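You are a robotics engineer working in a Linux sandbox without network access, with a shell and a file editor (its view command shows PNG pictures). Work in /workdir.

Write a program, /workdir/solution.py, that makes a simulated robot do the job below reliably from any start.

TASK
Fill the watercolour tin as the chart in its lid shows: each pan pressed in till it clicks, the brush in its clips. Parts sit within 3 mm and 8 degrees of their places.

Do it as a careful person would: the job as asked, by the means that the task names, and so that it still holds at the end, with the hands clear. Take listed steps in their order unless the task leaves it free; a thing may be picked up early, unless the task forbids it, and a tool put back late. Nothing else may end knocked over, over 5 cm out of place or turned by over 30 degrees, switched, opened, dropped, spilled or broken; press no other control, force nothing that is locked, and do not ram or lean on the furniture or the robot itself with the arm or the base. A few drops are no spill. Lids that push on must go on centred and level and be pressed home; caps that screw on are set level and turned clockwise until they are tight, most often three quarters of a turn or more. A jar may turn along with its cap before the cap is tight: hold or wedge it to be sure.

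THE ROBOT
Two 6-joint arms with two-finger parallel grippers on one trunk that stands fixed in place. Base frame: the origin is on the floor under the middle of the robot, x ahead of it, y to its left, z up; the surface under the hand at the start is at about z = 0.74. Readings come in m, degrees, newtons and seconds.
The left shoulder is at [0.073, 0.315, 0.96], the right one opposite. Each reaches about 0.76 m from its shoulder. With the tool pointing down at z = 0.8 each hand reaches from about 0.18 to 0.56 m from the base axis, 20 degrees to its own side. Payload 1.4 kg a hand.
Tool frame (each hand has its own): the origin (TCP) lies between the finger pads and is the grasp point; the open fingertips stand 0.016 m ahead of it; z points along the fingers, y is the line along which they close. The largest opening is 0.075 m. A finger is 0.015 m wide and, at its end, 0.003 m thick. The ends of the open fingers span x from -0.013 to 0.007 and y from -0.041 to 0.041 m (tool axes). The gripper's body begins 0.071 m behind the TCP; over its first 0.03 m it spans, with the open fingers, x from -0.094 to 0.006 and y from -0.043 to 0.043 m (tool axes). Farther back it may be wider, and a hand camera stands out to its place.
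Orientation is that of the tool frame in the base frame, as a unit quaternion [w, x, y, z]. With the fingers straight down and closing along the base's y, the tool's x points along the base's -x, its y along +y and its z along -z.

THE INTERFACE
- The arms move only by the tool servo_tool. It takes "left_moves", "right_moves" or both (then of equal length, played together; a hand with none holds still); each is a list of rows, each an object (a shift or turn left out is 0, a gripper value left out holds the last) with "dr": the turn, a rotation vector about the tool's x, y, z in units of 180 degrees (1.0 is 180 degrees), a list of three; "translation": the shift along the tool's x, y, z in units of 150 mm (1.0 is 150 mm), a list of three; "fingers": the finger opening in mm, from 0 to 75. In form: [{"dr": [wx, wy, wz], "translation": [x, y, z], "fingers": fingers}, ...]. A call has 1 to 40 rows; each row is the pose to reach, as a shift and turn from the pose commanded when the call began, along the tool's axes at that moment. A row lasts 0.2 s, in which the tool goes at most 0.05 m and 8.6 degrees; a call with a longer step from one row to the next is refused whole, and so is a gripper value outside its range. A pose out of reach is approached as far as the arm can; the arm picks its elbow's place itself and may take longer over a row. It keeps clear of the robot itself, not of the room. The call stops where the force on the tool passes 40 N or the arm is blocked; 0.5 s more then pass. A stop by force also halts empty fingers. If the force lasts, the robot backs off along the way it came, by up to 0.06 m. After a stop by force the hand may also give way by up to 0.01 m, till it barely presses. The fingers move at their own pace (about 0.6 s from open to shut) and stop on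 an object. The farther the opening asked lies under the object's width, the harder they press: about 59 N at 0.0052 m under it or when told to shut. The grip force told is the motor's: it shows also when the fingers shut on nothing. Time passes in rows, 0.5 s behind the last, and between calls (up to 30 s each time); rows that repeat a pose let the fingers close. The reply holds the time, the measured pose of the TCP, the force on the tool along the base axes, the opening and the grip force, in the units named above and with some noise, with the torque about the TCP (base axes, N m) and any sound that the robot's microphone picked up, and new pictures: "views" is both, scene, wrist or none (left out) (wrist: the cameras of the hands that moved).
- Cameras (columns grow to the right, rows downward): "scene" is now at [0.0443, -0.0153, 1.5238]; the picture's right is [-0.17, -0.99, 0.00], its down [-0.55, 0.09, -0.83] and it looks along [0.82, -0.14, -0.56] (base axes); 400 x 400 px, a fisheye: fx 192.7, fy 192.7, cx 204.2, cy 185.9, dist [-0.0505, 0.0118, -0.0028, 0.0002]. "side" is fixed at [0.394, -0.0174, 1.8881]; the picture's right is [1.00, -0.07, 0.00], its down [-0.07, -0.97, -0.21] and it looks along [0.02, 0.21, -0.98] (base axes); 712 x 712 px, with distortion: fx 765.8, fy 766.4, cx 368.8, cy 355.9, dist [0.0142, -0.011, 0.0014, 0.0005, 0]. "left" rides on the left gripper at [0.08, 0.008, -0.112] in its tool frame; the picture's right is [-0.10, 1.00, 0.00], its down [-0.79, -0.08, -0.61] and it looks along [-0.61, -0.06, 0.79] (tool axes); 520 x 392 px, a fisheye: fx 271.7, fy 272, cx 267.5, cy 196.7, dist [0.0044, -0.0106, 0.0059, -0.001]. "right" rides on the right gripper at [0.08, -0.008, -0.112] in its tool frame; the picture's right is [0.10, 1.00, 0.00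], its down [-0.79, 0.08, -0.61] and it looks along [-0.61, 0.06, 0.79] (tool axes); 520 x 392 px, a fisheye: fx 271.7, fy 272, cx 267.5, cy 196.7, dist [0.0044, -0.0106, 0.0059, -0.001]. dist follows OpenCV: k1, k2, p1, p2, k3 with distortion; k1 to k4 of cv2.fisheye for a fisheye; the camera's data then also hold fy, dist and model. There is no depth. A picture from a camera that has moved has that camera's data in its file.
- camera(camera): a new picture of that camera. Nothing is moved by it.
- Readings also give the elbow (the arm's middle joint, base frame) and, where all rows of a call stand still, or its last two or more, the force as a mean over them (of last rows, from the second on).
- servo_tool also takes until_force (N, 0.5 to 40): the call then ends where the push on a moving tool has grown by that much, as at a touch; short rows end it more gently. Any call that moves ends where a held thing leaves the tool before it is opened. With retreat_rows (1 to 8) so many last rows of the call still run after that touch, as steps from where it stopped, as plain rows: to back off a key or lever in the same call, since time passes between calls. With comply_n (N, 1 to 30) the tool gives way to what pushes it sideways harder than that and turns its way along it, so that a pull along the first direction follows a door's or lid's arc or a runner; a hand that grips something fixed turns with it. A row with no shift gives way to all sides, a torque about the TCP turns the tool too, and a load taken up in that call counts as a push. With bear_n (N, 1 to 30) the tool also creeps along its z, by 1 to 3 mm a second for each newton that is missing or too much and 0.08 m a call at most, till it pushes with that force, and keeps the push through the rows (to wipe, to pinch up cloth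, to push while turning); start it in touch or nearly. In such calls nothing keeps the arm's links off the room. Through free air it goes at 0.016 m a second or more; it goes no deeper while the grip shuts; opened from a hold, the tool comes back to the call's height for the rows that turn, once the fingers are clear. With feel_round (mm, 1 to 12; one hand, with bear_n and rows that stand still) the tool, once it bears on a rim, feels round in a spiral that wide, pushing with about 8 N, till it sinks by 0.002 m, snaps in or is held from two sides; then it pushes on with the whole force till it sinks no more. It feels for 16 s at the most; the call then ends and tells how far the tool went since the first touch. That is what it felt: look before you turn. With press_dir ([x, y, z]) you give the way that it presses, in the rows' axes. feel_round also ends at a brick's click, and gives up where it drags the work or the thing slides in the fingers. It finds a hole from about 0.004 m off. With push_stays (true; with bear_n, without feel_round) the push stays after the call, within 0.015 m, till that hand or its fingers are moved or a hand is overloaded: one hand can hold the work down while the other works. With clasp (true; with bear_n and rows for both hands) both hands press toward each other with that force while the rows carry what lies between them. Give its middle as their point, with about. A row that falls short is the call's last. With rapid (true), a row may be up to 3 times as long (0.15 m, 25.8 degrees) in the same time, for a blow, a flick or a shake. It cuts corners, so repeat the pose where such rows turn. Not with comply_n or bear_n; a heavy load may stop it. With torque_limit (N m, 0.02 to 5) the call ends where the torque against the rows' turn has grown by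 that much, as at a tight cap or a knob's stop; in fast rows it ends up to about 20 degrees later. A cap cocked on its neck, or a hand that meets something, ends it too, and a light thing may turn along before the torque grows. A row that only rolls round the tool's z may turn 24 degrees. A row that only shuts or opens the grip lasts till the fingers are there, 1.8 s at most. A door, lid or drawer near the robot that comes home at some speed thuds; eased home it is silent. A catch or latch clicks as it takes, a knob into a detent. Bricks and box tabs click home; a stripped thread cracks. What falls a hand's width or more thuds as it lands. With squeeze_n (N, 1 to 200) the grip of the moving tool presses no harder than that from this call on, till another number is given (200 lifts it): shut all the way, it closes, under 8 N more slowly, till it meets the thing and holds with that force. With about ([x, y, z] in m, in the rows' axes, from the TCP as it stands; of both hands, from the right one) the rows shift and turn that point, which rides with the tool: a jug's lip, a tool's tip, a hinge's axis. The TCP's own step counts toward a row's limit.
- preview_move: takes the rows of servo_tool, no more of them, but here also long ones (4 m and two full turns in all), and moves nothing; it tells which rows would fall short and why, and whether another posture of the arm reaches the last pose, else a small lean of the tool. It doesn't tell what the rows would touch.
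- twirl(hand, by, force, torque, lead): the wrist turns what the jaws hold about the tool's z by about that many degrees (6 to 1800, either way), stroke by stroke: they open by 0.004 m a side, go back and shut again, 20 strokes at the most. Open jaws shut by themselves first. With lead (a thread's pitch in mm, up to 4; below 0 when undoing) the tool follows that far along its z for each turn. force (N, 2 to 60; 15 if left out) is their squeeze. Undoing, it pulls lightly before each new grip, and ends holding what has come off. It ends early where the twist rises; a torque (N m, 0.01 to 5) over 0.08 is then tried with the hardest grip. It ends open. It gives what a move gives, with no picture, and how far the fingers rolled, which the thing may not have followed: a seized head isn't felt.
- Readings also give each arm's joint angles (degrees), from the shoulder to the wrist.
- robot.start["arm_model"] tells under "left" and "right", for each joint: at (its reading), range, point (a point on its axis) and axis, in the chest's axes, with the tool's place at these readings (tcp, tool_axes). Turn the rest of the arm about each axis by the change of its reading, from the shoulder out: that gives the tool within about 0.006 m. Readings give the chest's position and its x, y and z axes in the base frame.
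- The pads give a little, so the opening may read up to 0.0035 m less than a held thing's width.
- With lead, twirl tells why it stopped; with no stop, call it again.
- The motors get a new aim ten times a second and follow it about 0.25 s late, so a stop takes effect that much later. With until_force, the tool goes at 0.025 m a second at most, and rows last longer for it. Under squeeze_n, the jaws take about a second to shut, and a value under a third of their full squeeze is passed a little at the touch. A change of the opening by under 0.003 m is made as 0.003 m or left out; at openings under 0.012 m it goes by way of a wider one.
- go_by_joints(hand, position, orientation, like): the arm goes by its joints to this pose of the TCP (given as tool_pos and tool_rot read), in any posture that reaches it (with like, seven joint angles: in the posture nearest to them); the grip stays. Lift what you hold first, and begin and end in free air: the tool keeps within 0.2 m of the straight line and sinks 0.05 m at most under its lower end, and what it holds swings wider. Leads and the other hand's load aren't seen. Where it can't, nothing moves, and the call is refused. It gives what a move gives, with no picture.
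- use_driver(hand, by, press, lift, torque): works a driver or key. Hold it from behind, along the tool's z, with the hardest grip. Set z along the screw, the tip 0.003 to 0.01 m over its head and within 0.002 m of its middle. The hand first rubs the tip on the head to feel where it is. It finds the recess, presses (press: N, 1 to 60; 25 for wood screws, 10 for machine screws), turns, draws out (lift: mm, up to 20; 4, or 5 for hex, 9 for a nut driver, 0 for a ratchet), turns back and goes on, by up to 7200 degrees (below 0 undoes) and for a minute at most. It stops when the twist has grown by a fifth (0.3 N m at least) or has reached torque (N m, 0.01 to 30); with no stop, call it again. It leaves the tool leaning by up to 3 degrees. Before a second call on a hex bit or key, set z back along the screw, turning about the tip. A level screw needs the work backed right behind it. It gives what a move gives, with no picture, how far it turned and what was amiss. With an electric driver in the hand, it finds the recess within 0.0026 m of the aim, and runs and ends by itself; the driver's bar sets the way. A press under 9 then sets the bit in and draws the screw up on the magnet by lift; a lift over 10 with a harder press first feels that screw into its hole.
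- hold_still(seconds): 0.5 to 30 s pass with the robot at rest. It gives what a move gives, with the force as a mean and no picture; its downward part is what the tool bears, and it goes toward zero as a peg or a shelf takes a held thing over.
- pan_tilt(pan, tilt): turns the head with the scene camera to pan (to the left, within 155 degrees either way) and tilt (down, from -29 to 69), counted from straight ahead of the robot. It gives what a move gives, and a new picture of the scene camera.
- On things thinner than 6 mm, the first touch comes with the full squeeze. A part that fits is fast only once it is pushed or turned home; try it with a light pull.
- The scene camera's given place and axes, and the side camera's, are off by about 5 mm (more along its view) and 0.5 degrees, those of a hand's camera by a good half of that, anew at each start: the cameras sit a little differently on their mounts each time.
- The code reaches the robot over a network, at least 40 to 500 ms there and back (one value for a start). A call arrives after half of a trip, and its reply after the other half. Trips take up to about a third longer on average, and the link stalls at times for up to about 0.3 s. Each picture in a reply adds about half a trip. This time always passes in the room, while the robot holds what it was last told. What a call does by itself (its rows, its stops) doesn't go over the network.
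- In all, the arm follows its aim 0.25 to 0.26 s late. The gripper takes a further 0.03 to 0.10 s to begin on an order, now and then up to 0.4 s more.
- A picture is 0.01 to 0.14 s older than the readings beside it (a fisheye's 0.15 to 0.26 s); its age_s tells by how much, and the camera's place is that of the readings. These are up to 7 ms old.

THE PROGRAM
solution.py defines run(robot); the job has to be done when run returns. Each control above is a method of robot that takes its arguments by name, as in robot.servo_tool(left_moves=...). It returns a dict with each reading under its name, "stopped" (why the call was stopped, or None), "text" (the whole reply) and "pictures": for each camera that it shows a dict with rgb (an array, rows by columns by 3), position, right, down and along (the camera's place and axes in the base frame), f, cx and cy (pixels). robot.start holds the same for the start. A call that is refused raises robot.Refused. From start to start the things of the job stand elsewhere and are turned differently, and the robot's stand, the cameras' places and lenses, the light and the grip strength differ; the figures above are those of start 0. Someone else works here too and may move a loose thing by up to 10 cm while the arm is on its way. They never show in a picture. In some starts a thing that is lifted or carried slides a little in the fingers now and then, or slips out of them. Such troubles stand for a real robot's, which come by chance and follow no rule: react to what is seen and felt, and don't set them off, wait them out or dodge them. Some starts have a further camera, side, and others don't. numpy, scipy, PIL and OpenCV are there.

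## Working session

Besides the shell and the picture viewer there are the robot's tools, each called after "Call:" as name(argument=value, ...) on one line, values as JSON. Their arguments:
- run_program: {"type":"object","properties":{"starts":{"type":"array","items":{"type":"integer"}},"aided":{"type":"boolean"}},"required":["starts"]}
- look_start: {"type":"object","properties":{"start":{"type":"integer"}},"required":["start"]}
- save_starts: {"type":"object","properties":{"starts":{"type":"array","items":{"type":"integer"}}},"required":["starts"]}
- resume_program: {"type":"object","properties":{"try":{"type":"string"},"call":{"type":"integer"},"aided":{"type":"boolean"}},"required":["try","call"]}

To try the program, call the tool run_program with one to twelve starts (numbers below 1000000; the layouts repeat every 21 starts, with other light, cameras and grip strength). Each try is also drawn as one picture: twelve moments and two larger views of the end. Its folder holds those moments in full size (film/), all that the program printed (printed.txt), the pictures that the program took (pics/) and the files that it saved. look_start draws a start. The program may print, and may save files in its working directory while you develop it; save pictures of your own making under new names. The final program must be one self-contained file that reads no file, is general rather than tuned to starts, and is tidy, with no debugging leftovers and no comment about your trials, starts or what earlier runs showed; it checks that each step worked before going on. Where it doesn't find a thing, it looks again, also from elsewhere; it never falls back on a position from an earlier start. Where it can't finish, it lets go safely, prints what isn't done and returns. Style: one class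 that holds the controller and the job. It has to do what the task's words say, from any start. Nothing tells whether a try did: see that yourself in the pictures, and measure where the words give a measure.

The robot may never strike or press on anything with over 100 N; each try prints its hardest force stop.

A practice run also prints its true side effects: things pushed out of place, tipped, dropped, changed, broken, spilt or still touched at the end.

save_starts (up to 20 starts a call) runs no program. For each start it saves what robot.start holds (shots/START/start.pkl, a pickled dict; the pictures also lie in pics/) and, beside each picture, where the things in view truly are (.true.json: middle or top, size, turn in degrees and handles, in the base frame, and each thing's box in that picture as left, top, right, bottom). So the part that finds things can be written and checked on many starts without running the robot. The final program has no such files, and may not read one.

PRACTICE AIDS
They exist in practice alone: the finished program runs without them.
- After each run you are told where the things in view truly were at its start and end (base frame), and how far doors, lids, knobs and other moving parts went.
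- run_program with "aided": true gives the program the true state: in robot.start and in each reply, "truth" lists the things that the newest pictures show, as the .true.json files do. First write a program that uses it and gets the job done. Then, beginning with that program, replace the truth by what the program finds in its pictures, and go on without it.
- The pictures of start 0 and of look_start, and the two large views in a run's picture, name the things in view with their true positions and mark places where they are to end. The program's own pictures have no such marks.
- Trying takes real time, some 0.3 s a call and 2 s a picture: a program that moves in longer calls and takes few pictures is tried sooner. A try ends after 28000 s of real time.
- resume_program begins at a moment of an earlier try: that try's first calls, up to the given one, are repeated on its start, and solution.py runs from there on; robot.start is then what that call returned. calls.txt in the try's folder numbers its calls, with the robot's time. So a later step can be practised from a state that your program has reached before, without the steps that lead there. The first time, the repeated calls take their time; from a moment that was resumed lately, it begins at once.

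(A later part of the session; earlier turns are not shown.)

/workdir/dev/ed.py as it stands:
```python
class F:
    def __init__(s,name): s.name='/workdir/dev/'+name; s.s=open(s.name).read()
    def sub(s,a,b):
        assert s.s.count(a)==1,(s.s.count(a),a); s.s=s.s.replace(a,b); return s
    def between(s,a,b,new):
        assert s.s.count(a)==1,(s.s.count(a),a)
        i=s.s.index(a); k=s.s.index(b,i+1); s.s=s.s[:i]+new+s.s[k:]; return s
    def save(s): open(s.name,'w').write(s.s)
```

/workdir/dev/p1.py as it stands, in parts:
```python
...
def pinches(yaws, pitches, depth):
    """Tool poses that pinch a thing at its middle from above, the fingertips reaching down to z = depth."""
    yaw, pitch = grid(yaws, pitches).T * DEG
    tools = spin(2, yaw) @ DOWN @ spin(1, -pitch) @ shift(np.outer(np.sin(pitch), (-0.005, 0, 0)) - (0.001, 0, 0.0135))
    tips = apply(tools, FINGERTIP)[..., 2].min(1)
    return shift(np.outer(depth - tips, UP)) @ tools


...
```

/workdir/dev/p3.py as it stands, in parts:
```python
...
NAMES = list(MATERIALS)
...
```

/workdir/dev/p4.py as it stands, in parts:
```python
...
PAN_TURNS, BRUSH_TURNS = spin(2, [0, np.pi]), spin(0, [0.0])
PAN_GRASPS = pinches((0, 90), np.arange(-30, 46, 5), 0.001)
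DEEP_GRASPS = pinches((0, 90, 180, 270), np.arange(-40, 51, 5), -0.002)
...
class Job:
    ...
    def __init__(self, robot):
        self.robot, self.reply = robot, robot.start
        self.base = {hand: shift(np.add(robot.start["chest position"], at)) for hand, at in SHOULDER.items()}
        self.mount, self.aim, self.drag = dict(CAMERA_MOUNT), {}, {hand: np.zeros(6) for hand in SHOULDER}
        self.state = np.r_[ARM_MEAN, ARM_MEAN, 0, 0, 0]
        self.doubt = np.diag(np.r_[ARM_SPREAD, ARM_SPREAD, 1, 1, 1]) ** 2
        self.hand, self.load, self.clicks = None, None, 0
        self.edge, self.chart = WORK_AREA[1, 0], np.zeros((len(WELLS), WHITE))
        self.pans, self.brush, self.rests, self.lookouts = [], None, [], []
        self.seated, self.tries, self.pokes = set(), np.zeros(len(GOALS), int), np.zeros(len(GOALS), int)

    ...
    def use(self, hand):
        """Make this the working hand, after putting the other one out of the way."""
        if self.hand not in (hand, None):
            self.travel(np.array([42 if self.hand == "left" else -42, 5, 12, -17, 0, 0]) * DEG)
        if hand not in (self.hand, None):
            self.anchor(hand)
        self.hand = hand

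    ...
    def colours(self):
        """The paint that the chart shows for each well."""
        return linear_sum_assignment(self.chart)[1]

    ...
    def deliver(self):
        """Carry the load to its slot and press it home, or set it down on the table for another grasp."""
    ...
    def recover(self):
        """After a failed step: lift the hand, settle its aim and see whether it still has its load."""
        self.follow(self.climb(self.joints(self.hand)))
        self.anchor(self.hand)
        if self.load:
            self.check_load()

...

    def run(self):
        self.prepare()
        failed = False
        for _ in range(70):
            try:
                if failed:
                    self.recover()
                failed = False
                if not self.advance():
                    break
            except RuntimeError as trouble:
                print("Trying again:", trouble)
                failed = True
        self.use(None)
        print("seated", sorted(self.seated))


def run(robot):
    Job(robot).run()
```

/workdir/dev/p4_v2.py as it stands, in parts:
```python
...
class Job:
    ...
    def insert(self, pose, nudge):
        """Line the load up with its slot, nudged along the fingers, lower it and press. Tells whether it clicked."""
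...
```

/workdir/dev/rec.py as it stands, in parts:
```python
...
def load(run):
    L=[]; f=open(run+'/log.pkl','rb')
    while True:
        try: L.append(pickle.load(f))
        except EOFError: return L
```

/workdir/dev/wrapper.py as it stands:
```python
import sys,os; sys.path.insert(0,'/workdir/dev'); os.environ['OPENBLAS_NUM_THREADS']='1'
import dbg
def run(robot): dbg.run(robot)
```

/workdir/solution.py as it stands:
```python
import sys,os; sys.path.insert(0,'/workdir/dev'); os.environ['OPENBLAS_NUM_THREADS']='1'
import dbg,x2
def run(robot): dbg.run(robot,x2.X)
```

```bash
cd /workdir; cat dev/p3.py; cat dev/t7.sh dev/show.py dev/rec.py
```

```text
from p2 import *


# ---------------------------------------------------------------- colours

# Each material: its colour beside the table's wood, and its spread in saturation, hue and brightness.
MATERIALS = {
    "yellow": ((267, 219, 52), (0.09, 0.02, 0.25)),
    "orange": ((252, 148, 76), (0.075, 0.017, 0.15)),
    "red": ((220, 68, 60), (0.1, 0.025, 0.25)),
    "purple": ((125, 76, 154), (0.065, 0.025, 0.3)),
    "blue": ((66, 87, 170), (0.1, 0.025, 0.3)),
    "green": ((60, 137, 70), (0.1, 0.035, 0.3)),
    "brown": ((153, 95, 62), (0.055, 0.013, 0.17)),
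    "black": ((62, 57, 50), (0.06, 0.025, 0.3)),
    "pink": ((266, 163, 188), (0.035, 0.018, 0.22)),
    "turquoise": ((62, 160, 150), (0.09, 0.025, 0.33)),
    "white": ((185, 171, 150), (0.05, 0.014, 0.33)),
    "wood": ((199, 160, 108), (0.028, 0.013, 0.35)),
}
NAMES = list(MATERIALS)
BLACK, WHITE, WOOD = map(NAMES.index, ("black", "white", "wood"))
SHADES, SPREADS = (np.array(column, np.float32) for column in zip(*MATERIALS.values()))
GROUND_LIGHT = {WOOD: SHADES[WOOD].sum(), WHITE: 600}
WORK_AREA = np.array([(0.26, -0.4), (0.66, 0.5)])


def tone(rgb):
    """Chroma (a complex number) and brightness of colours."""
    r, g, b = np.moveaxis(np.maximum(rgb, 0) + 8, -1, 0)
    return (r - g + 1j * (r + g - 2 * b) / 1.732) / (r + g + b), np.log(np.maximum(np.maximum(r, g), b))


def unlikeness(rgb):
    """How unlike each material colours are, as a negative log likelihood."""
    (chroma, level), (own_chroma, own_level) = tone(rgb[..., None, :]), tone(SHADES)
    off = (chroma - own_chroma) * (np.abs(own_chroma) / own_chroma)
    level = level - own_level
    level[..., BLACK] = np.maximum(level[..., BLACK], 0)
    square = (off.real / SPREADS[:, 0]) ** 2 + (off.imag / SPREADS[:, 1]) ** 2 + (level / SPREADS[:, 2]) ** 2
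    return 5 * np.log1p(square / 7) + np.log(SPREADS.prod(1) / SPREADS[WOOD].prod())


def classify(view):
    """Add to the view the gain that gives the wood its usual colour, and each pixel's odds for each material."""
    points = grid(*np.linspace(*WORK_AREA, 50).T, [TABLE])
    uv = project(view, points)
    seen = in_sight(view, uv)
    near = np.argsort(norm(points[seen] - place(view.pose)))[:1200]
    colours = sample(view.rgb, uv[seen][near]).astype(np.float32)
    warm = colours[colours[:, 0] > 1.45 * colours[:, 2] + 10]
    view.gain = SHADES[WOOD] / np.median(warm, 0) if len(warm) > 20 else np.ones(3, np.float32)
    likely = np.exp(-unlikeness(cv2.GaussianBlur(view.rgb * view.gain, (0, 0), 0.7)))
    view.odds = (255 * likely / (likely.sum(-1, keepdims=True) + 1e-4)).astype(np.uint8)


def evidence(view, materials):
    """A map from -1 to 1 of whether a pixel shows one of the materials; 0 where the view is masked."""
    return (view.odds[..., materials].sum(-1, dtype=np.float32) / 127.5 - 1) * view.free


def far_edge(view):
    """How far ahead the table's wood ends."""
    ahead = np.arange(0.45, 0.75, 0.003)
    wood = sample(evidence(view, [WOOD]), project(view, grid(ahead, np.arange(-0.4, 0.45, 0.01), [TABLE])))
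    wood = wood.reshape(len(ahead), -1).mean(1)
    return ahead[np.argmin(np.convolve(wood, [1, 1, 1, 0, -1, -1, -1], "valid")) + 3]


def paint_costs(view, poses):
    """How much worse than the best one each paint explains the patch at each pose, lit like the white beside it."""
    spots = grid((-0.004, 0, 0.004), (-0.003, 0, 0.003), [0])
    uv = project(view, apply(poses[:, None] @ shift([(0, 0, 0), (0, -0.0235, 0)]), spots))
    patch, white = np.median(sample(view.rgb, uv), 2).swapaxes(0, 1) * view.gain
    costs = unlikeness(patch * (225 / white.mean(1, keepdims=True).clip(110, 280)))[:, :WHITE]
    return np.minimum(costs - costs.min(1, keepdims=True), 8) * in_sight(view, uv).all((1, 2))[:, None]


def search_tin(view, count=4):
    """The poses on the table at which a tin would best explain the colours in the view, best first."""
    border = lambda x, y, z: np.vstack([grid(np.linspace(-x, x, 9), (-y, y), [z]),
                                        grid((-x, x), np.linspace(-y, y, 5)[1:-1], [z])])
    outside = border(0.113, 0.056, 0.006)
    parts = [grid(np.linspace(-0.092, 0.092, 8), (-0.035, -0.018, 0.034), [FLOOR]),
             grid(WELL_X, [WELL_Y], [FLOOR]), border(0.1015, 0.0445, 0.012), outside[outside[:, 1] < 0.05],
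             apply(CARD, grid(np.linspace(-0.09, 0.09, 7), (0.015, 0.033, 0.08), [0])), place(SQUARES)]
    solid, paint = list(range(WOOD)), list(range(WHITE))
    maps = {side: [evidence(view, m) for m in materials] for side, materials in (
        (True, ([WHITE], solid, solid, [WOOD], [WHITE], paint)),
        (False, ([WHITE, BLACK], solid, solid, [WOOD], [BLACK], [BLACK])))}

    def score(places, blur):
        poses = shift(places * (1, 1, 0) + TABLE * UP) @ spin(2, places[:, 2])
        card = poses @ CARD
        facing = (unit(place(view.pose) - place(card)) * card[:, :3, 2]).sum(1)
        sums = np.zeros((len(parts), len(places)))
        for side, images in maps.items():
            these = (facing > 0) == side
            seen = (inverse(view.pose) @ poses[these]).astype(np.float32)
            for row, points, image in zip(sums, parts, images):
                row[these] = sample(cv2.GaussianBlur(image, (0, 0), blur), pixels(view, apply(seen, points))).sum(1)
        return poses, sums[:4].sum(0) + sums[4:].sum(0) * np.minimum(2 * np.abs(facing), 1)

    per_metre = view.focal[0] / (place(view.pose)[2] - TABLE)
    places = grid(np.arange(0.28, 0.63, 0.016), np.arange(-0.28, 0.29, 0.016), np.arange(0, 360, 12) * DEG)
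    total, best = score(places, 0.005 * per_metre)[1], []
    for _ in range(count):
        at = places[total.argmax()]
        total[(norm(places[:, :2] - at[:2]) < 0.05) & (np.cos(places[:, 2] - at[2]) > 0.7)] = -np.inf
        for size in (0.005, 0.0025, 0.0012):
            around = at + grid(*[range(-3, 4)] * 3) * (size, size, 10 * size)
            poses, near = score(around, 0.5 * size * per_metre)
            at = around[near.argmax()]
        best.append((near.max(), poses[near.argmax()]))
    return [pose for _, pose in sorted(best, key=lambda item: -item[0])]


# ---------------------------------------------------------------- the pans

PAN = np.array([0.0095, 0.015, 0.006])
BOARD = 0.008
CORNERS = grid((-1, 1), (-1, 1), (-1, 1))
FACES = np.array([[0, 1, 3, 2], [4, 6, 7, 5], [0, 4, 5, 1], [2, 3, 7, 6], [0, 2, 6, 4], [1, 5, 7, 3]])
PAN_BODY = CORNERS * (0.0094, 0.0149, 0.005) - (0, 0, 0.001) - 0.0004 * CORNERS * (CORNERS[:, 2:] < 0) * (1, 1, 0)
PAN_PAINT = CORNERS * (0.0083, 0.0141, 0.001) + (0, 0, 0.005)
LEANS = np.array([(0, 0), (0, 20), (25, 0), (47, 0), (22, 16), (22, -16), (90, 0), (90, 18), (90, -18), (180, 0),
                  (0, 90)]) * DEG
ATTITUDES = (spin(2, np.arange(0, 360, 15) * DEG) @ (spin(0, LEANS[:, 1]) @ spin(1, LEANS[:, 0]))[:, None])


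def face_cover(corners, directions, blur):
    """How much each face of a box (corners in the camera's frame) covers each direction."""
    faces = corners[..., FACES, :]
    outward = np.cross(faces[..., 1, :] - faces[..., 0, :], faces[..., 2, :] - faces[..., 0, :])
    facing = (outward * faces[..., 0, :]).sum(-1) < 0
    borders = unit(np.cross(np.roll(faces[facing], -1, -2), faces[facing])) * (0.85 / blur)
    inside = np.tanh(borders.astype(np.float32) @ directions.T.astype(np.float32))
    covered = np.zeros(facing.shape + (len(directions),), np.float32)
    covered[facing] = np.maximum(inside[:, :2] + inside[:, 2:], 0).prod(1) / 4
    return covered


def pan_layers(poses, directions, blur):
    """How much the body's six faces, the paint's sides and the paint's top cover each direction."""
    body, paint = (face_cover(apply(poses, box), directions, blur) for box in (PAN_BODY, PAN_PAINT))
    body[:, 5] = np.maximum(body[:, 5] - paint.sum(1), 0)
    paint *= (np.maximum(1 - body.sum(1), 0) / np.maximum(paint.sum(1), 1e-3)).clip(0, 1)[:, None]
    return np.concatenate([body, paint[:, :4].sum(1, keepdims=True), paint[:, 5:]], 1)


def pan_patch(view, poses, image):
    """The pixels in and around pans (camera frame): directions, colours, and sectors for the background."""
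    outline = pixels(view, apply(poses, CORNERS * PAN)).reshape(-1, 2)
    mask = np.zeros_like(view.free)
    hull = cv2.convexHull(np.round(outline).astype(np.int32))
    cv2.fillConvexPoly(mask, hull, 1)
    cv2.polylines(mask, [hull], True, 1, 7)
    rows, columns = np.nonzero(mask & view.free)
    uv = np.stack([columns, rows], 1)
    bearing = np.arctan2(*(uv - outline.mean(0)).T) * 6 / np.pi
    sectors = np.maximum(1 - np.abs((bearing - np.arange(12)[:, None] + 6) % 12 - 6), 0)
    return rays(view, uv), image[rows, columns] * view.gain, sectors.astype(np.float32)


def draw_pan(patch, poses, blur):
    """Draw a pan at each pose, each face in the colour that fits best. Gives misfits, colours and areas."""
    directions, seen, sectors = patch
    layers = pan_layers(poses, directions, blur)
    layers = np.concatenate([layers, sectors * np.maximum(1 - layers.sum(1, keepdims=True), 0)], 1)
    colours = np.linalg.solve(layers @ layers.swapaxes(1, 2) + 0.01 * np.eye(20, dtype=np.float32), layers @ seen)
    return (layers.swapaxes(1, 2) @ colours - seen).reshape(len(poses), -1), colours, layers.sum(-1)


def fit_pan(view, guess, spread, blurs=(1.6, 0.6)):
    """The pose near the guess at which a drawn pan matches the picture; spread is along the pan's own axes."""
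    start = pose = inverse(view.pose) @ guess
    for blur in blurs:
        patch = pan_patch(view, pose, cv2.GaussianBlur(view.rgb, (0, 0), blur))
        if len(patch[0]) < 80:
            break
        x, _ = least_squares(lambda x: draw_pan(patch, pose @ twist(x), np.hypot(blur, 0.75) / view.focal[0])[0],
                             [2e-3] * 3 + [1e-4] * 3, spread, untwist(inverse(start) @ pose), 40.0)
        pose = pose @ twist(x)
    return view.pose @ pose


def judge_pans(view, poses):
    """Sightings of a pan at each pose: how badly it fits, how much of it shows and what its colour is."""
    seen = inverse(view.pose) @ poses
    patch = pan_patch(view, seen, cv2.GaussianBlur(view.rgb, (0, 0), 0.6))
    misfits, colours, areas = draw_pan(patch, seen, 0.95 / view.focal[0])
    plain = np.sum((patch[1] - patch[1].mean(0)) ** 2) + 1 if len(patch[1]) else 1
    sightings = []
    for pose, local, misfit, colour, area in zip(poses, seen, misfits, colours, areas + 1e-6):
        outline = cv2.convexHull(pixels(view, apply(local, CORNERS * PAN)).astype(np.float32))
        paint = area[6:8] @ colour[6:8] / area[6:8].sum()
        as_other = unlikeness(colour)
        bare_ground = (as_other[8:, view.ground] < as_other[8:].min(1) + 1.5) & (area[8:] > 0.5)
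        light = np.quantile(colour[8:][bare_ground].sum(1), 0.8) / GROUND_LIGHT[view.ground] if bare_ground.any() else 1
        as_paint = unlikeness(paint / np.clip(light, 0.6, 1.4) ** 0.6)
        if as_paint.argmin() in (BLACK, WHITE):
            rimmed = colour[5].sum() > 1.4 * paint.sum() and (pose[2, 2] > 0.5 or paint.max() < 55)
            as_paint[BLACK] = as_paint.min() + (0 if rimmed else 4)
        stray = np.clip(as_other[:6, [BLACK, WHITE]].min(1) - as_other[:6, :WHITE].min(1), 0, 4) @ area[:6]
        bare = np.clip(as_paint[:WHITE].min() - as_paint.min(), 0, 4)
        _, axis, angle = resting(pose)
        unusual = (angle > DEG) + (axis == 1) + 2 * (pose[2, 2] < -0.5)
        misfit = np.sum(misfit ** 2) / plain * (1 + (stray + bare * area[6:8].sum()) / area[:8].sum())
        sightings.append(SimpleNamespace(
            view=view, pose=pose, misfit=misfit, cost=np.log(misfit + 0.003) + 0.17 * unusual, paint=area[6:8].sum(),
            shown=area[:8].sum() / cv2.contourArea(outline) / 0.9,
            alone=bare_ground @ area[8:] / area[8:].sum(),
            colour=np.minimum(as_paint[:WHITE] - as_paint[:WHITE].min(), 8)
            * np.clip(area[7] / 150 - 0.3, 0, 1) * (1 - bare / 4)))
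    return sightings


def resting(pose):
    """The pose turned so that the axis nearest to the vertical is vertical; that axis, and the angle turned."""
    axis = np.abs(pose[2, :3]).argmax()
    up = pose[:3, axis] * np.sign(pose[2, axis])
    angle = np.arccos(min(up[2], 1))
    turn = Rotation.from_rotvec(unit(np.cross(up, UP)) * angle).as_matrix()
    return frame(turn @ pose[:3, :3], place(pose)), axis, angle


def refit_pan(view, pose, turn=0.2):
    """Fit a pan from a pose; one that lies flat stays so."""
    _, axis, angle = resting(pose)
    return fit_pan(view, pose, np.r_[np.where((np.arange(3) == axis) | (angle > DEG), turn, 1e-5), [0.004] * 3])


def best_pan(view, guesses):
    """The best sighting from any of the guesses; in the tin, a pan most likely sits in a well."""
    fits = [fit_pan(view, guess, [0.2] * 3 + [0.004] * 3) for guess in guesses]
    best = min(judge_pans(view, np.array(fits)), key=lambda sighting: sighting.misfit).pose
    starts = [resting(best)[0]] + [resting(fit)[0] for fit in fits if abs(fit[2, 0]) > 0.9][:1]
    starts += [start @ spin(1, np.pi) for start in starts if abs(start[2, 0]) > 0.9][-1:]
    fits = [refit_pan(view, start) for start in starts + [best]]
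    fits = [fit for fit in fits if not DEG < resting(fit)[2] < 12 * DEG]
    wells = sorted(view.wells, key=lambda well: norm(project(view, place(well)) - project(view, place(best))))[:1]
    sightings = judge_pans(view, np.array(fits + wells))
    sightings[-1].cost -= 0.45 * len(wells)
    return min(sightings, key=lambda sighting: sighting.cost)


def is_pan(sighting):
    if abs(sighting.pose[2, 3] - TABLE - 0.014) > 0.022:
        return False
    if sighting.view.ground == WHITE:
        return sighting.shown > 0.45 and sighting.paint > 40 and sighting.misfit < 0.4
    return sighting.shown > 0.6 and sighting.alone > 0.65 and sighting.misfit < 0.08 + min(sighting.paint / 1200, 0.13)


def track_paint(view, guess, paint, spread):
    """Fit the outline of a pan's paint. Gives the pose and the number of edge points that fit."""
    rgb, tint = cv2.GaussianBlur(view.rgb * view.gain / SHADES[WHITE], (0, 0), 0.6), SHADES[paint] / SHADES[WHITE]
    pale = rgb.min(2)
    dull = pale if paint == BLACK else 1 - rgb @ unit(tint - tint.mean())
    start = pose = inverse(view.pose) @ guess
    half = PAN_PAINT[-1]
    for reach in (6, 3, 2, 1.5):
        eye, found = place(inverse(pose)), []
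        for out in np.array([(1, 0, 0), (-1, 0, 0), (0, 1, 0), (0, -1, 0)]):
            middle = half * (out + UP) - 0.002 * UP * (eye @ out > half @ np.abs(out))
            along = 0.85 * half * np.cross(UP, out)
            edges = edge_points([(middle - along, middle + along, out, 10)])
            uv, normals = edge_normals(view, pose, edges)
            offset, contrast = find_edges(pale if eye @ out > 0.04 else dull, uv, normals, reach)
            found.append((edges[0], uv + offset[:, None] * normals, normals, contrast > 0.04))
        points, uv, normals, clear = map(np.concatenate, zip(*found))
        clear &= in_sight(view, uv - 2.5 * normals)

        def residuals(x):
            return ((pixels(view, apply(pose @ twist(x), points)) - uv) * normals).sum(-1) * clear * 0.45

        x, _ = least_squares(residuals, [1e-4] * 3 + [1e-5] * 3, spread, untwist(inverse(start) @ pose), reach / 6)
        good = clear & (np.abs(residuals(x)) < 0.4)
        pose = pose @ twist(x)
    return SimpleNamespace(pose=view.pose @ pose, count=good.sum())


def turn_between(a, b):
    """The angle between two attitudes of a pan, which looks the same turned end for end."""
    return norm(untwist(inverse(a) @ b @ spin(2, [0, np.pi]))[:, :3]).min()


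def fuse(sightings):
    """The attitude that suits the latest sightings best, at the point nearest to all their lines of sight."""
    sightings = sightings[-4:]
    attitudes = []
    for sighting in sorted(sightings, key=lambda s: norm(place(s.pose) - place(s.view.pose)) / s.shown ** 2):
        if all(turn_between(sighting.pose, other) > 9 * DEG for other in attitudes):
            attitudes.append(sighting.pose)
    options = [[s if turn_between(s.pose, attitude) < 9 * DEG else
                judge_pans(s.view, refit_pan(s.view, frame(attitude[:3, :3], place(s.pose)), 0.02)[None])[0]
                for s in sightings] for attitude in attitudes]
    best = np.argmin([sum(s.cost for s in option) for option in options])
    weights, points = [], [place(s.pose) for s in options[best]]
    for s, point in zip(sightings, points):
        line = point - place(s.view.pose)
        weights.append(np.linalg.inv(np.eye(3) * (0.008 * norm(line)) ** 2 + np.outer(line, line) * 0.022 ** 2))
    point = np.linalg.solve(sum(weights), sum(w @ p for w, p in zip(weights, points)))
    return frame(attitudes[best][:3, :3], point), options[best]


def guess_pans(view, point, paint_map, white_map):
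    """For each way of lying, the pose near a point that covers most paint and white; the best few, with scores."""
    seen = inverse(view.pose) @ shift(point)
    step = 0.0016 * view.focal[0] / norm(place(seen))
    centre = pixels(view, place(seen))
    uv, moves = centre + step * grid(range(-12, 13), range(-12, 13)), step * grid(range(-5, 6), range(-5, 6))
    layers = pan_layers((seen @ ATTITUDES).reshape(-1, 4, 4), rays(view, uv), 0.4 * step / view.focal[0])
    scores = sum(part.sum(1) @ sample(image, uv + moves[:, None]).T
                 for part, image in ((layers[:, 6:], paint_map), (layers[:, :6], white_map))).reshape(len(LEANS), -1)
    guesses = []
    for lean in np.argsort(-scores.max(1)):
        yaw, move = divmod(scores[lean].argmax(), len(moves))
        guesses.append((scores[lean].max(), shift(on_level(view, centre + moves[move], point[2])) @ ATTITUDES[lean, yaw]))
    return guesses


def on_level(view, uv, height):
    """The points at a height that show at pixels uv."""
    direction = rays(view, uv) @ view.pose[:3, :3].T
    return place(view.pose) + direction * ((height - place(view.pose)[2]) / np.minimum(direction[..., 2:], -1e-3))


def find_pans(view, wanted):
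    """The pans that the view shows at the places for which wanted(points) holds."""
    white_map = np.clip(evidence(view, [WHITE]), -0.6, 1 if view.ground == WOOD else 0.1)
    seeds = []
    for k in view.sought:
        blob = cv2.GaussianBlur(view.odds[..., k] * view.free / np.float32(255), (0, 0), 4)
        rows, columns = np.nonzero((blob > (0.35 if view.ground == WOOD or k == BLACK else 0.15)) & (blob >= cv2.dilate(blob, np.ones((15, 15)))))
        points = on_level(view, np.stack([columns, rows], 1), TABLE + 0.015)
        near = wanted(points) & (norm(points - place(view.pose)) < 0.36)
        seeds += [(k, point) for point in points[near]]
    found = []
    for k, point in seeds:
        if any(norm(point - place(pan.pose)) < 0.014 for pan in found):
            continue
        guesses = guess_pans(view, point - 0.005 * UP, evidence(view, [k] if k < WHITE else list(range(WHITE))), white_map)
        if guesses[0][0] < (45 if view.ground == WOOD else 15) or any(norm(place(guesses[0][1]) - place(pan.pose)) < 0.008 for pan in found):
            continue
        pan = best_pan(view, [pose for _, pose in guesses[:3]])
        if is_pan(pan) and all(norm(place(pan.pose) - place(other.pose)) > 0.012 for other in found):
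            found.append(pan)
    return found


# ---------------------------------------------------------------- the brush

BRUSH = np.array([0.066, 0.0045, 0.0045])
FERRULE = 0.036


def track_brush(view, guess, spread):
    """Fit the red handle's outline. Gives the pose (x to the tip), and the numbers of side points and ends that fit."""
    image = cv2.GaussianBlur(view.rgb @ (view.gain * np.float32([1, -1.35, 0])) + 100, (0, 0), 0.7)
    start = pose = inverse(view.pose) @ guess
    along = np.linspace(-0.062, FERRULE - 0.003, 25)
    radius = np.interp(along, (-0.066, -0.048), (0.0028, 0.0042))
    for reach in (8, 5, 3, 2, 1.5):
        eye = place(inverse(pose))
        near = unit(eye * (0, 1, 1))
        side, x = np.cross((1, 0, 0), near), np.eye(3)[0]
        edges = [(a * x + s * r * side, x, -s * side) for a, r in zip(along, radius) for s in (-1, 1)]
        for s in (-0.001, 0, 0.001):
            edges += [(-0.066 * x + np.sign(eye[0] + 0.066) * 0.0027 * near + s * side, side, x),
                      (FERRULE * x + 0.004 * near + s * side, side, -x)]
        edges = np.array(edges).transpose(1, 0, 2)
        uv, normals = edge_normals(view, pose, edges)
        offset, contrast = find_edges(image, uv, normals, reach)
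        clear = in_sight(view, uv + 2 * normals) & in_sight(view, uv - 2 * normals) & (contrast > 0.04)

        def residuals(step):
            moved = pixels(view, apply(pose @ twist(step), edges[0])) - uv
            return ((moved * normals).sum(-1) - offset) * clear

        step, _ = least_squares(residuals, [1e-4] * 3 + [1e-5] * 3, spread, untwist(inverse(start) @ pose), reach / 2)
        good = clear & (np.abs(residuals(step)) < 1.2)
        pose = pose @ twist(step)
    return SimpleNamespace(pose=view.pose @ pose, sides=good[:50].sum(), ends=int(good[50::2].any()) + int(good[51::2].any()))


def find_brush(view, wanted):
    """The brush, if the view shows all its handle at a place for which wanted(points) holds."""
    red = evidence(view, [NAMES.index("red")])
    rows, columns = np.nonzero(red[::3, ::3] > 0)
    seeds = on_level(view, 3 * np.stack([columns, rows], 1), TABLE + 0.015)
    seeds = seeds[wanted(seeds) & (norm(seeds - place(view.pose)) < 0.36)]
    if not len(seeds):
        return None
    poses = (shift(seeds)[:, None] @ spin(2, np.arange(0, 360, 4) * DEG)).reshape(-1, 4, 4)
    seen = (inverse(view.pose) @ poses).astype(np.float32)
    parts = ((grid(np.linspace(-0.06, 0.032, 12), (-0.002, 0.002), [0]), red),
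             (grid(np.linspace(-0.055, 0.03, 5), (-0.009, 0.009), [0]), -red),
             (grid((-0.074, 0.043), [0, 0], [0]), -red), (grid((0.042, 0.048), [0], [0]), evidence(view, [WHITE])))
    scores = sum(sample(image, pixels(view, apply(seen, points))).sum(1) for points, image in parts)
    spread = (1e-5, 1e-5, 0.1, 0.01, 0.01, 0.01)
    ways = track_brush(view, poses[scores.argmax()], spread).pose @ [np.eye(4), shift((FERRULE - BRUSH[0], 0, 0)) @ spin(2, np.pi)]
    head = project(view, apply(ways, grid(np.linspace(0.04, 0.06, 11), (-0.007, 0, 0.007), [0]))).reshape(2, -1, 3, 2)
    colours = sample(view.rgb, head).astype(float)
    contrast = (norm(colours - colours[:, :, 1:2])[..., ::2].min(2) * in_sight(view, head).all(2)).sum(1)
    fit = track_brush(view, ways[contrast.argmax()], spread)
    return fit if scores.max() > 20 and fit.sides > 40 and fit.ends == 2 and contrast.max() > 1.5 * contrast.min() else None
(OPENBLAS_NUM_THREADS=1 python t7.py 0 1 2 3 4 5 6 7 8 9 10 > /tmp/a.txt & OPENBLAS_NUM_THREADS=1 python t7.py 11 12 13 14 15 16 17 18 19 20 > /tmp/b.txt; wait); cat /tmp/a.txt /tmp/b.txt
import sys; sys.path.insert(0,'/workdir/dev')
import rec,cv2,numpy as np
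def pic(L,n):
    r=rec.unpack(L[n][2]); return next(iter(r['pictures'].values()))['rgb']
def sheet(ims,cols,name='m1.png'):
    while len(ims)%cols: ims.append(np.zeros_like(ims[0]))
    cv2.imwrite('/workdir/dev/'+name,np.vstack([np.hstack(ims[i:i+cols]) for i in range(0,len(ims),cols)])[...,::-1])
if __name__=='__main__':
    L=rec.load('/workdir/runs/'+sys.argv[1]); ims=[]; mode=sys.argv[2]
    for n in map(int,sys.argv[3:]):
        im=pic(L,n)
        if mode=='z': im=cv2.resize(im[110:280,170:370],None,fx=2,fy=2,interpolation=cv2.INTER_CUBIC)
        im=np.ascontiguousarray(im); cv2.putText(im,str(n),(3,14),0,.5,(255,0,255),1); ims.append(im)
    sheet(ims,3)
import pickle,cv2,numpy as np,copy,time
def pack(r):
    r=dict(r); P={}
    for k,p in (r.get('pictures') or {}).items():
        p=dict(p); p['png']=cv2.imencode('.png',p.pop('rgb'),[cv2.IMWRITE_PNG_COMPRESSION,1])[1]; P[k]=p
    r['pictures']=P; return r
def unpack(r):
    r=dict(r); r['pictures']={k:dict(p,rgb=cv2.imdecode(p['png'],1)) for k,p in r['pictures'].items()}; return r
class Rec:
    def __init__(s,robot,strip=False):
        s.r=robot; s.Refused=robot.Refused; s.f=open('log.pkl','wb'); s.n=0; s.strip=strip; s.note={}; s.hook=None
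        pickle.dump(('start',{},pack(robot.start),{}),s.f); s.start=robot.start; s.last=robot.start
    def __getattr__(s,name):
        def call(**kw):
            try: r=getattr(s.r,name)(**kw)
            except s.Refused as e:
                pickle.dump((name,kw,{'refused':str(e),'pictures':{}},{}),s.f); s.n+=1; raise
            s.n+=1; s.last=r; pickle.dump((name,kw,pack(r),s.hook() if s.hook else {}),s.f); s.f.flush(); return r
        return call
def load(run):
    L=[]; f=open(run+'/log.pkl','rb')
    while True:
        try: L.append(pickle.load(f))
        except EOFError: return L
```

```bash
cd /workdir/dev; cp p4.py p4_v3.py; cat > /tmp/e.py <<'EOF'
import sys; sys.path.insert(0,'/workdir/dev')
from ed import F
f=F('p4.py')
f.sub("PAN_GRASPS = pinches((0, 90), np.arange(-30, 46, 5), 0.001)","PAN_GRASPS = pinches((0, 90), np.arange(-30, 56, 5), 0.001)")
f.between("    def run(self):","def run(robot):",'''    def attempt(self, step, *arguments):
        """Take a step, first recovering if the last one failed. Gives its result, or True if it fails."""
        try:
            if self.failed and self.hand:
                self.recover()
            self.failed = False
            return step(*arguments)
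        except (RuntimeError, ValueError, self.robot.Refused) as trouble:
            print("A step failed:", trouble)
            self.failed = True
            return True

    def set_aside(self):
        """Put the load down on the table."""
        if self.load:
            self.load.attempts = 3
            self.deliver()

    def run(self):
        for _ in range(3):
            if not self.attempt(self.prepare):
                break
        for _ in range(0 if self.failed else 90):
            if not self.attempt(self.advance):
                break
        for step in (self.set_aside, lambda: self.use(None)):
            if self.attempt(step):
                self.attempt(step)
        names = [NAMES[paint] + " pan" for paint in self.colours()] + ["brush"]
        missing = [name for slot, name in enumerate(names) if slot not in self.seated]
        print("Not in place: " + ", ".join(missing) if missing else "The tin is filled.")


''')
f.sub("self.hand, self.load, self.clicks = None, None, 0","self.hand, self.load, self.clicks, self.failed = None, None, 0, False")
f.save()
EOF
python /tmp/e.py; cd ..; cp dev/wrapper.py solution.py; python -c "
import sys; sys.path.insert(0,'dev'); import p4; print('ok')"
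```

```text
ok
```

Call:
run_program(starts=[21,26,27,28], aided=true)

```text
start 21: the program ran to its end; ended at 1169 s after 480 calls; force stops 0; side effects: none; picture: runs/026_start21/film.png
truly, at the start (base frame, m): watercolour tin middle [0.527, 0.088, 0.746], turned -85.0 degrees; travel brush middle [0.476, -0.12, 0.762], turned -90.0 degrees; gamboge pan middle [0.467, 0.23, 0.754], turned -91.0 degrees; cadmium pan middle [0.622, -0.039, 0.746], turned 25.0 degrees; crimson pan middle [0.606, 0.304, 0.754], turned 168.0 degrees; mauve pan middle [0.61, -0.154, 0.754], turned -4.0 degrees; cobalt pan middle [0.453, 0.346, 0.751], turned 128.0 degrees; viridian pan middle [0.546, 0.358, 0.754], turned 85.0 degrees; umber pan middle [0.517, -0.163, 0.754], turned 36.0 degrees; lampblack pan middle [0.525, 0.258, 0.754], turned -85.0 degrees; pan board middle [0.538, 0.3, 0.744], turned -90.0 degrees; turquoise pan middle [0.575, 0.25, 0.754], turned -90.0 degrees; watercolour tin lid middle [0.597, 0.094, 0.795], turned to 112.0 degrees (shut 0.0, open 112.0); brush board middle [0.538, -0.12, 0.751], turned -90.0 degrees; rose pan middle [0.568, -0.101, 0.754], turned -90.0 degrees
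truly, at the end (base frame, m): watercolour tin middle [0.527, 0.091, 0.746], turned -85.0 degrees; travel brush middle [0.352, 0.047, 0.744], turned -60.0 degrees; gamboge pan middle [0.528, 0.168, 0.751], turned -85.0 degrees; cadmium pan middle [0.622, -0.039, 0.746], turned 25.0 degrees; crimson pan middle [0.532, 0.124, 0.751], turned 96.0 degrees; mauve pan middle [0.534, 0.102, 0.751], turned 95.0 degrees; cobalt pan middle [0.536, 0.08, 0.751], turned -85.0 degrees; viridian pan middle [0.538, 0.058, 0.751], turned -86.0 degrees; umber pan middle [0.351, -0.053, 0.746], turned 90.0 degrees; lampblack pan middle [0.525, 0.258, 0.754], turned -85.0 degrees; pan board middle [0.538, 0.3, 0.744], turned -90.0 degrees
truly, parts that move: watercolour tin lid turns from 0 (shut) to 112 (open) degrees: 112 at the start, 111.9 to 112 on the way, 112 at the end
seated [0, 2, 3, 4, 5] tries [1 7 2 4 1 2 7 7 7]

start 26: the program ran to its end; ended at 1127 s after 479 calls; force stops 0; side effects: none; picture: runs/026_start26/film.png
truly, at the start (base frame, m): watercolour tin middle [0.44, 0.035, 0.746], turned 176.0 degrees; travel brush middle [0.426, -0.17, 0.762], turned -90.0 degrees; gamboge pan middle [0.443, 0.281, 0.754], turned 19.0 degrees; cadmium pan middle [0.574, -0.105, 0.75], turned 157.0 degrees; crimson pan middle [0.495, 0.345, 0.749], turned -54.0 degrees; mauve pan middle [0.579, -0.23, 0.749], turned -5.0 degrees; cobalt pan middle [0.424, 0.197, 0.754], turned 78.0 degrees; viridian pan middle [0.569, 0.301, 0.753], turned 85.0 degrees; umber pan middle [0.473, -0.227, 0.754], turned -42.0 degrees; lampblack pan middle [0.406, 0.33, 0.751], turned 127.0 degrees; pan board middle [0.489, 0.257, 0.744], turned -91.0 degrees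; turquoise pan middle [0.526, 0.206, 0.754], turned -91.0 degrees; watercolour tin lid middle [0.435, -0.036, 0.795], turned to 112.0 degrees (shut 0.0, open 112.0); brush board middle [0.488, -0.17, 0.751], turned -90.0 degrees; rose pan middle [0.518, -0.151, 0.754], turned -90.0 degrees
truly, at the end (base frame, m): watercolour tin middle [0.437, 0.035, 0.746], turned 177.0 degrees; travel brush middle [0.437, 0.065, 0.752], turned 177.0 degrees; gamboge pan middle [0.515, 0.022, 0.753], turned -3.0 degrees; cadmium pan middle [0.574, -0.104, 0.75], turned 158.0 degrees; crimson pan middle [0.47, 0.025, 0.751], turned 177.0 degrees; mauve pan middle [0.579, -0.23, 0.749], turned -5.0 degrees; cobalt pan middle [0.426, 0.028, 0.751], turned 177.0 degrees; viridian pan middle [0.404, 0.029, 0.751], turned -3.0 degrees; umber pan middle [0.382, 0.03, 0.751], turned -3.0 degrees; lampblack pan middle [0.36, 0.032, 0.751], turned 177.0 degrees; pan board middle [0.489, 0.257, 0.744], turned -91.0 degrees; turquoise pan middle [0.526, 0.206, 0.754], turned -91.0 degrees; brush board middle [0.487, -0.17, 0.751], turned -90.0 degrees
truly, parts that move: watercolour tin lid turns from 0 (shut) to 112 (open) degrees: 112 at the start, 111.8 to 112 on the way, 112 at the end; paper table etching paper drawer slides from 0 (shut) to 381 (open) mm: 0 at the start, 0 to 0 on the way, 0 at the end
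seated [2, 4, 5, 6, 7, 8] tries [7 7 2 7 1 3 1 5 1]

start 27: the program ran to its end; ended at 1048 s after 420 calls; force stops 0; side effects: none; picture: runs/026_start27/film.png
truly, at the start (base frame, m): watercolour tin middle [0.426, 0.117, 0.746], turned -12.0 degrees; travel brush middle [0.426, -0.12, 0.762], turned -90.0 degrees; gamboge pan middle [0.406, 0.371, 0.746], turned -64.0 degrees; cadmium pan middle [0.533, -0.205, 0.751], turned 40.0 degrees; crimson pan middle [0.566, 0.298, 0.75], turned -165.0 degrees; mauve pan middle [0.475, -0.161, 0.754], turned 6.0 degrees; cobalt pan middle [0.441, 0.263, 0.754], turned -107.0 degrees; viridian pan middle [0.467, 0.22, 0.754], turned 78.0 degrees; umber pan middle [0.466, -0.063, 0.754], turned 73.0 degrees; lampblack pan middle [0.431, 0.334, 0.754], turned -75.0 degrees; watercolour tin lid middle [0.441, 0.186, 0.795], turned to 112.0 degrees (shut 0.0, open 112.0); pan board middle [0.48, 0.296, 0.744], turned -75.0 degrees; turquoise pan middle [0.529, 0.257, 0.754], turned -75.0 degrees; brush board middle [0.488, -0.12, 0.751], turned -90.0 degrees; rose pan middle [0.518, -0.101, 0.754], turned -90.0 degrees
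truly, at the end (base frame, m): watercolour tin middle [0.423, 0.118, 0.746], turned -12.0 degrees; travel brush middle [0.419, 0.089, 0.753], turned -11.0 degrees; gamboge pan middle [0.349, 0.141, 0.751], turned -12.0 degrees; cadmium pan middle [0.371, 0.137, 0.751], turned 168.0 degrees; crimson pan middle [0.392, 0.133, 0.751], turned 168.0 degrees; mauve pan middle [0.414, 0.128, 0.751], turned 168.0 degrees; cobalt pan middle [0.435, 0.124, 0.751], turned 169.0 degrees; viridian pan middle [0.457, 0.119, 0.751], turned -12.0 degrees; umber pan middle [0.478, 0.115, 0.751], turned -13.0 degrees; lampblack pan middle [0.5, 0.111, 0.752], turned -11.0 degrees; pan board middle [0.48, 0.296, 0.744], turned -75.0 degrees; watercolour tin lid middle [0.437, 0.187, 0.795], turned to 112.0 degrees (shut 0.0, open 112.0); turquoise pan middle [0.529, 0.257, 0.754], turned -75.0 degrees
truly, parts that move: watercolour tin lid turns from 0 (shut) to 112 (open) degrees: 112 at the start, 112 to 112 on the way, 112 at the end
seated [0, 1, 2, 3, 4, 5, 6, 7, 8] tries [1 2 2 1 1 1 2 1 1]

start 28: the program ran to its end; ended at 1583 s after 615 calls; force stops 1, the hardest at 40 N; side effects: none; picture: runs/026_start28/film.png
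truly, at the start (base frame, m): watercolour tin middle [0.52, 0.076, 0.746], turned 11.0 degrees; travel brush middle [0.476, -0.17, 0.762], turned -90.0 degrees; gamboge pan middle [0.448, 0.31, 0.746], turned -173.0 degrees; cadmium pan middle [0.522, -0.23, 0.754], turned 43.0 degrees; crimson pan middle [0.52, 0.335, 0.746], turned 89.0 degrees; mauve pan middle [0.622, -0.222, 0.751], turned -122.0 degrees; cobalt pan middle [0.558, 0.256, 0.754], turned -159.0 degrees; viridian pan middle [0.611, 0.255, 0.754], turned 132.0 degrees; umber pan middle [0.544, -0.096, 0.754], turned 47.0 degrees; lampblack pan middle [0.522, 0.202, 0.754], turned -108.0 degrees; watercolour tin lid middle [0.507, 0.146, 0.795], turned to 112.0 degrees (shut 0.0, open 112.0); pan board middle [0.538, 0.25, 0.744], turned -90.0 degrees; turquoise pan middle [0.575, 0.2, 0.754], turned -90.0 degrees; brush board middle [0.538, -0.17, 0.751], turned -90.0 degrees; rose pan middle [0.568, -0.151, 0.754], turned -90.0 degrees
truly, at the end (base frame, m): watercolour tin middle [0.519, 0.077, 0.746], turned 11.0 degrees; travel brush middle [0.475, -0.17, 0.762], turned -90.0 degrees; gamboge pan middle [0.442, 0.071, 0.751], turned -169.0 degrees; cadmium pan middle [0.388, 0.149, 0.746], turned 31.0 degrees; crimson pan middle [0.486, 0.079, 0.751], turned 11.0 degrees; mauve pan middle [0.349, 0.245, 0.746], turned 61.0 degrees; cobalt pan middle [0.529, 0.09, 0.753], turned -169.0 degrees; viridian pan middle [0.385, 0.3, 0.746], turned 107.0 degrees; umber pan middle [0.389, 0.001, 0.746], turned -30.0 degrees; lampblack pan middle [0.594, 0.1, 0.751], turned 11.0 degrees; pan board middle [0.538, 0.25, 0.744], turned -90.0 degrees
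truly, parts that move: watercolour tin lid turns from 0 (shut) to 112 (open) degrees: 112 at the start, 87.2 to 112 on the way, 87.2 at the end
seated [0, 2, 7] tries [1 2 1 2 2 2 2 1 0]
```

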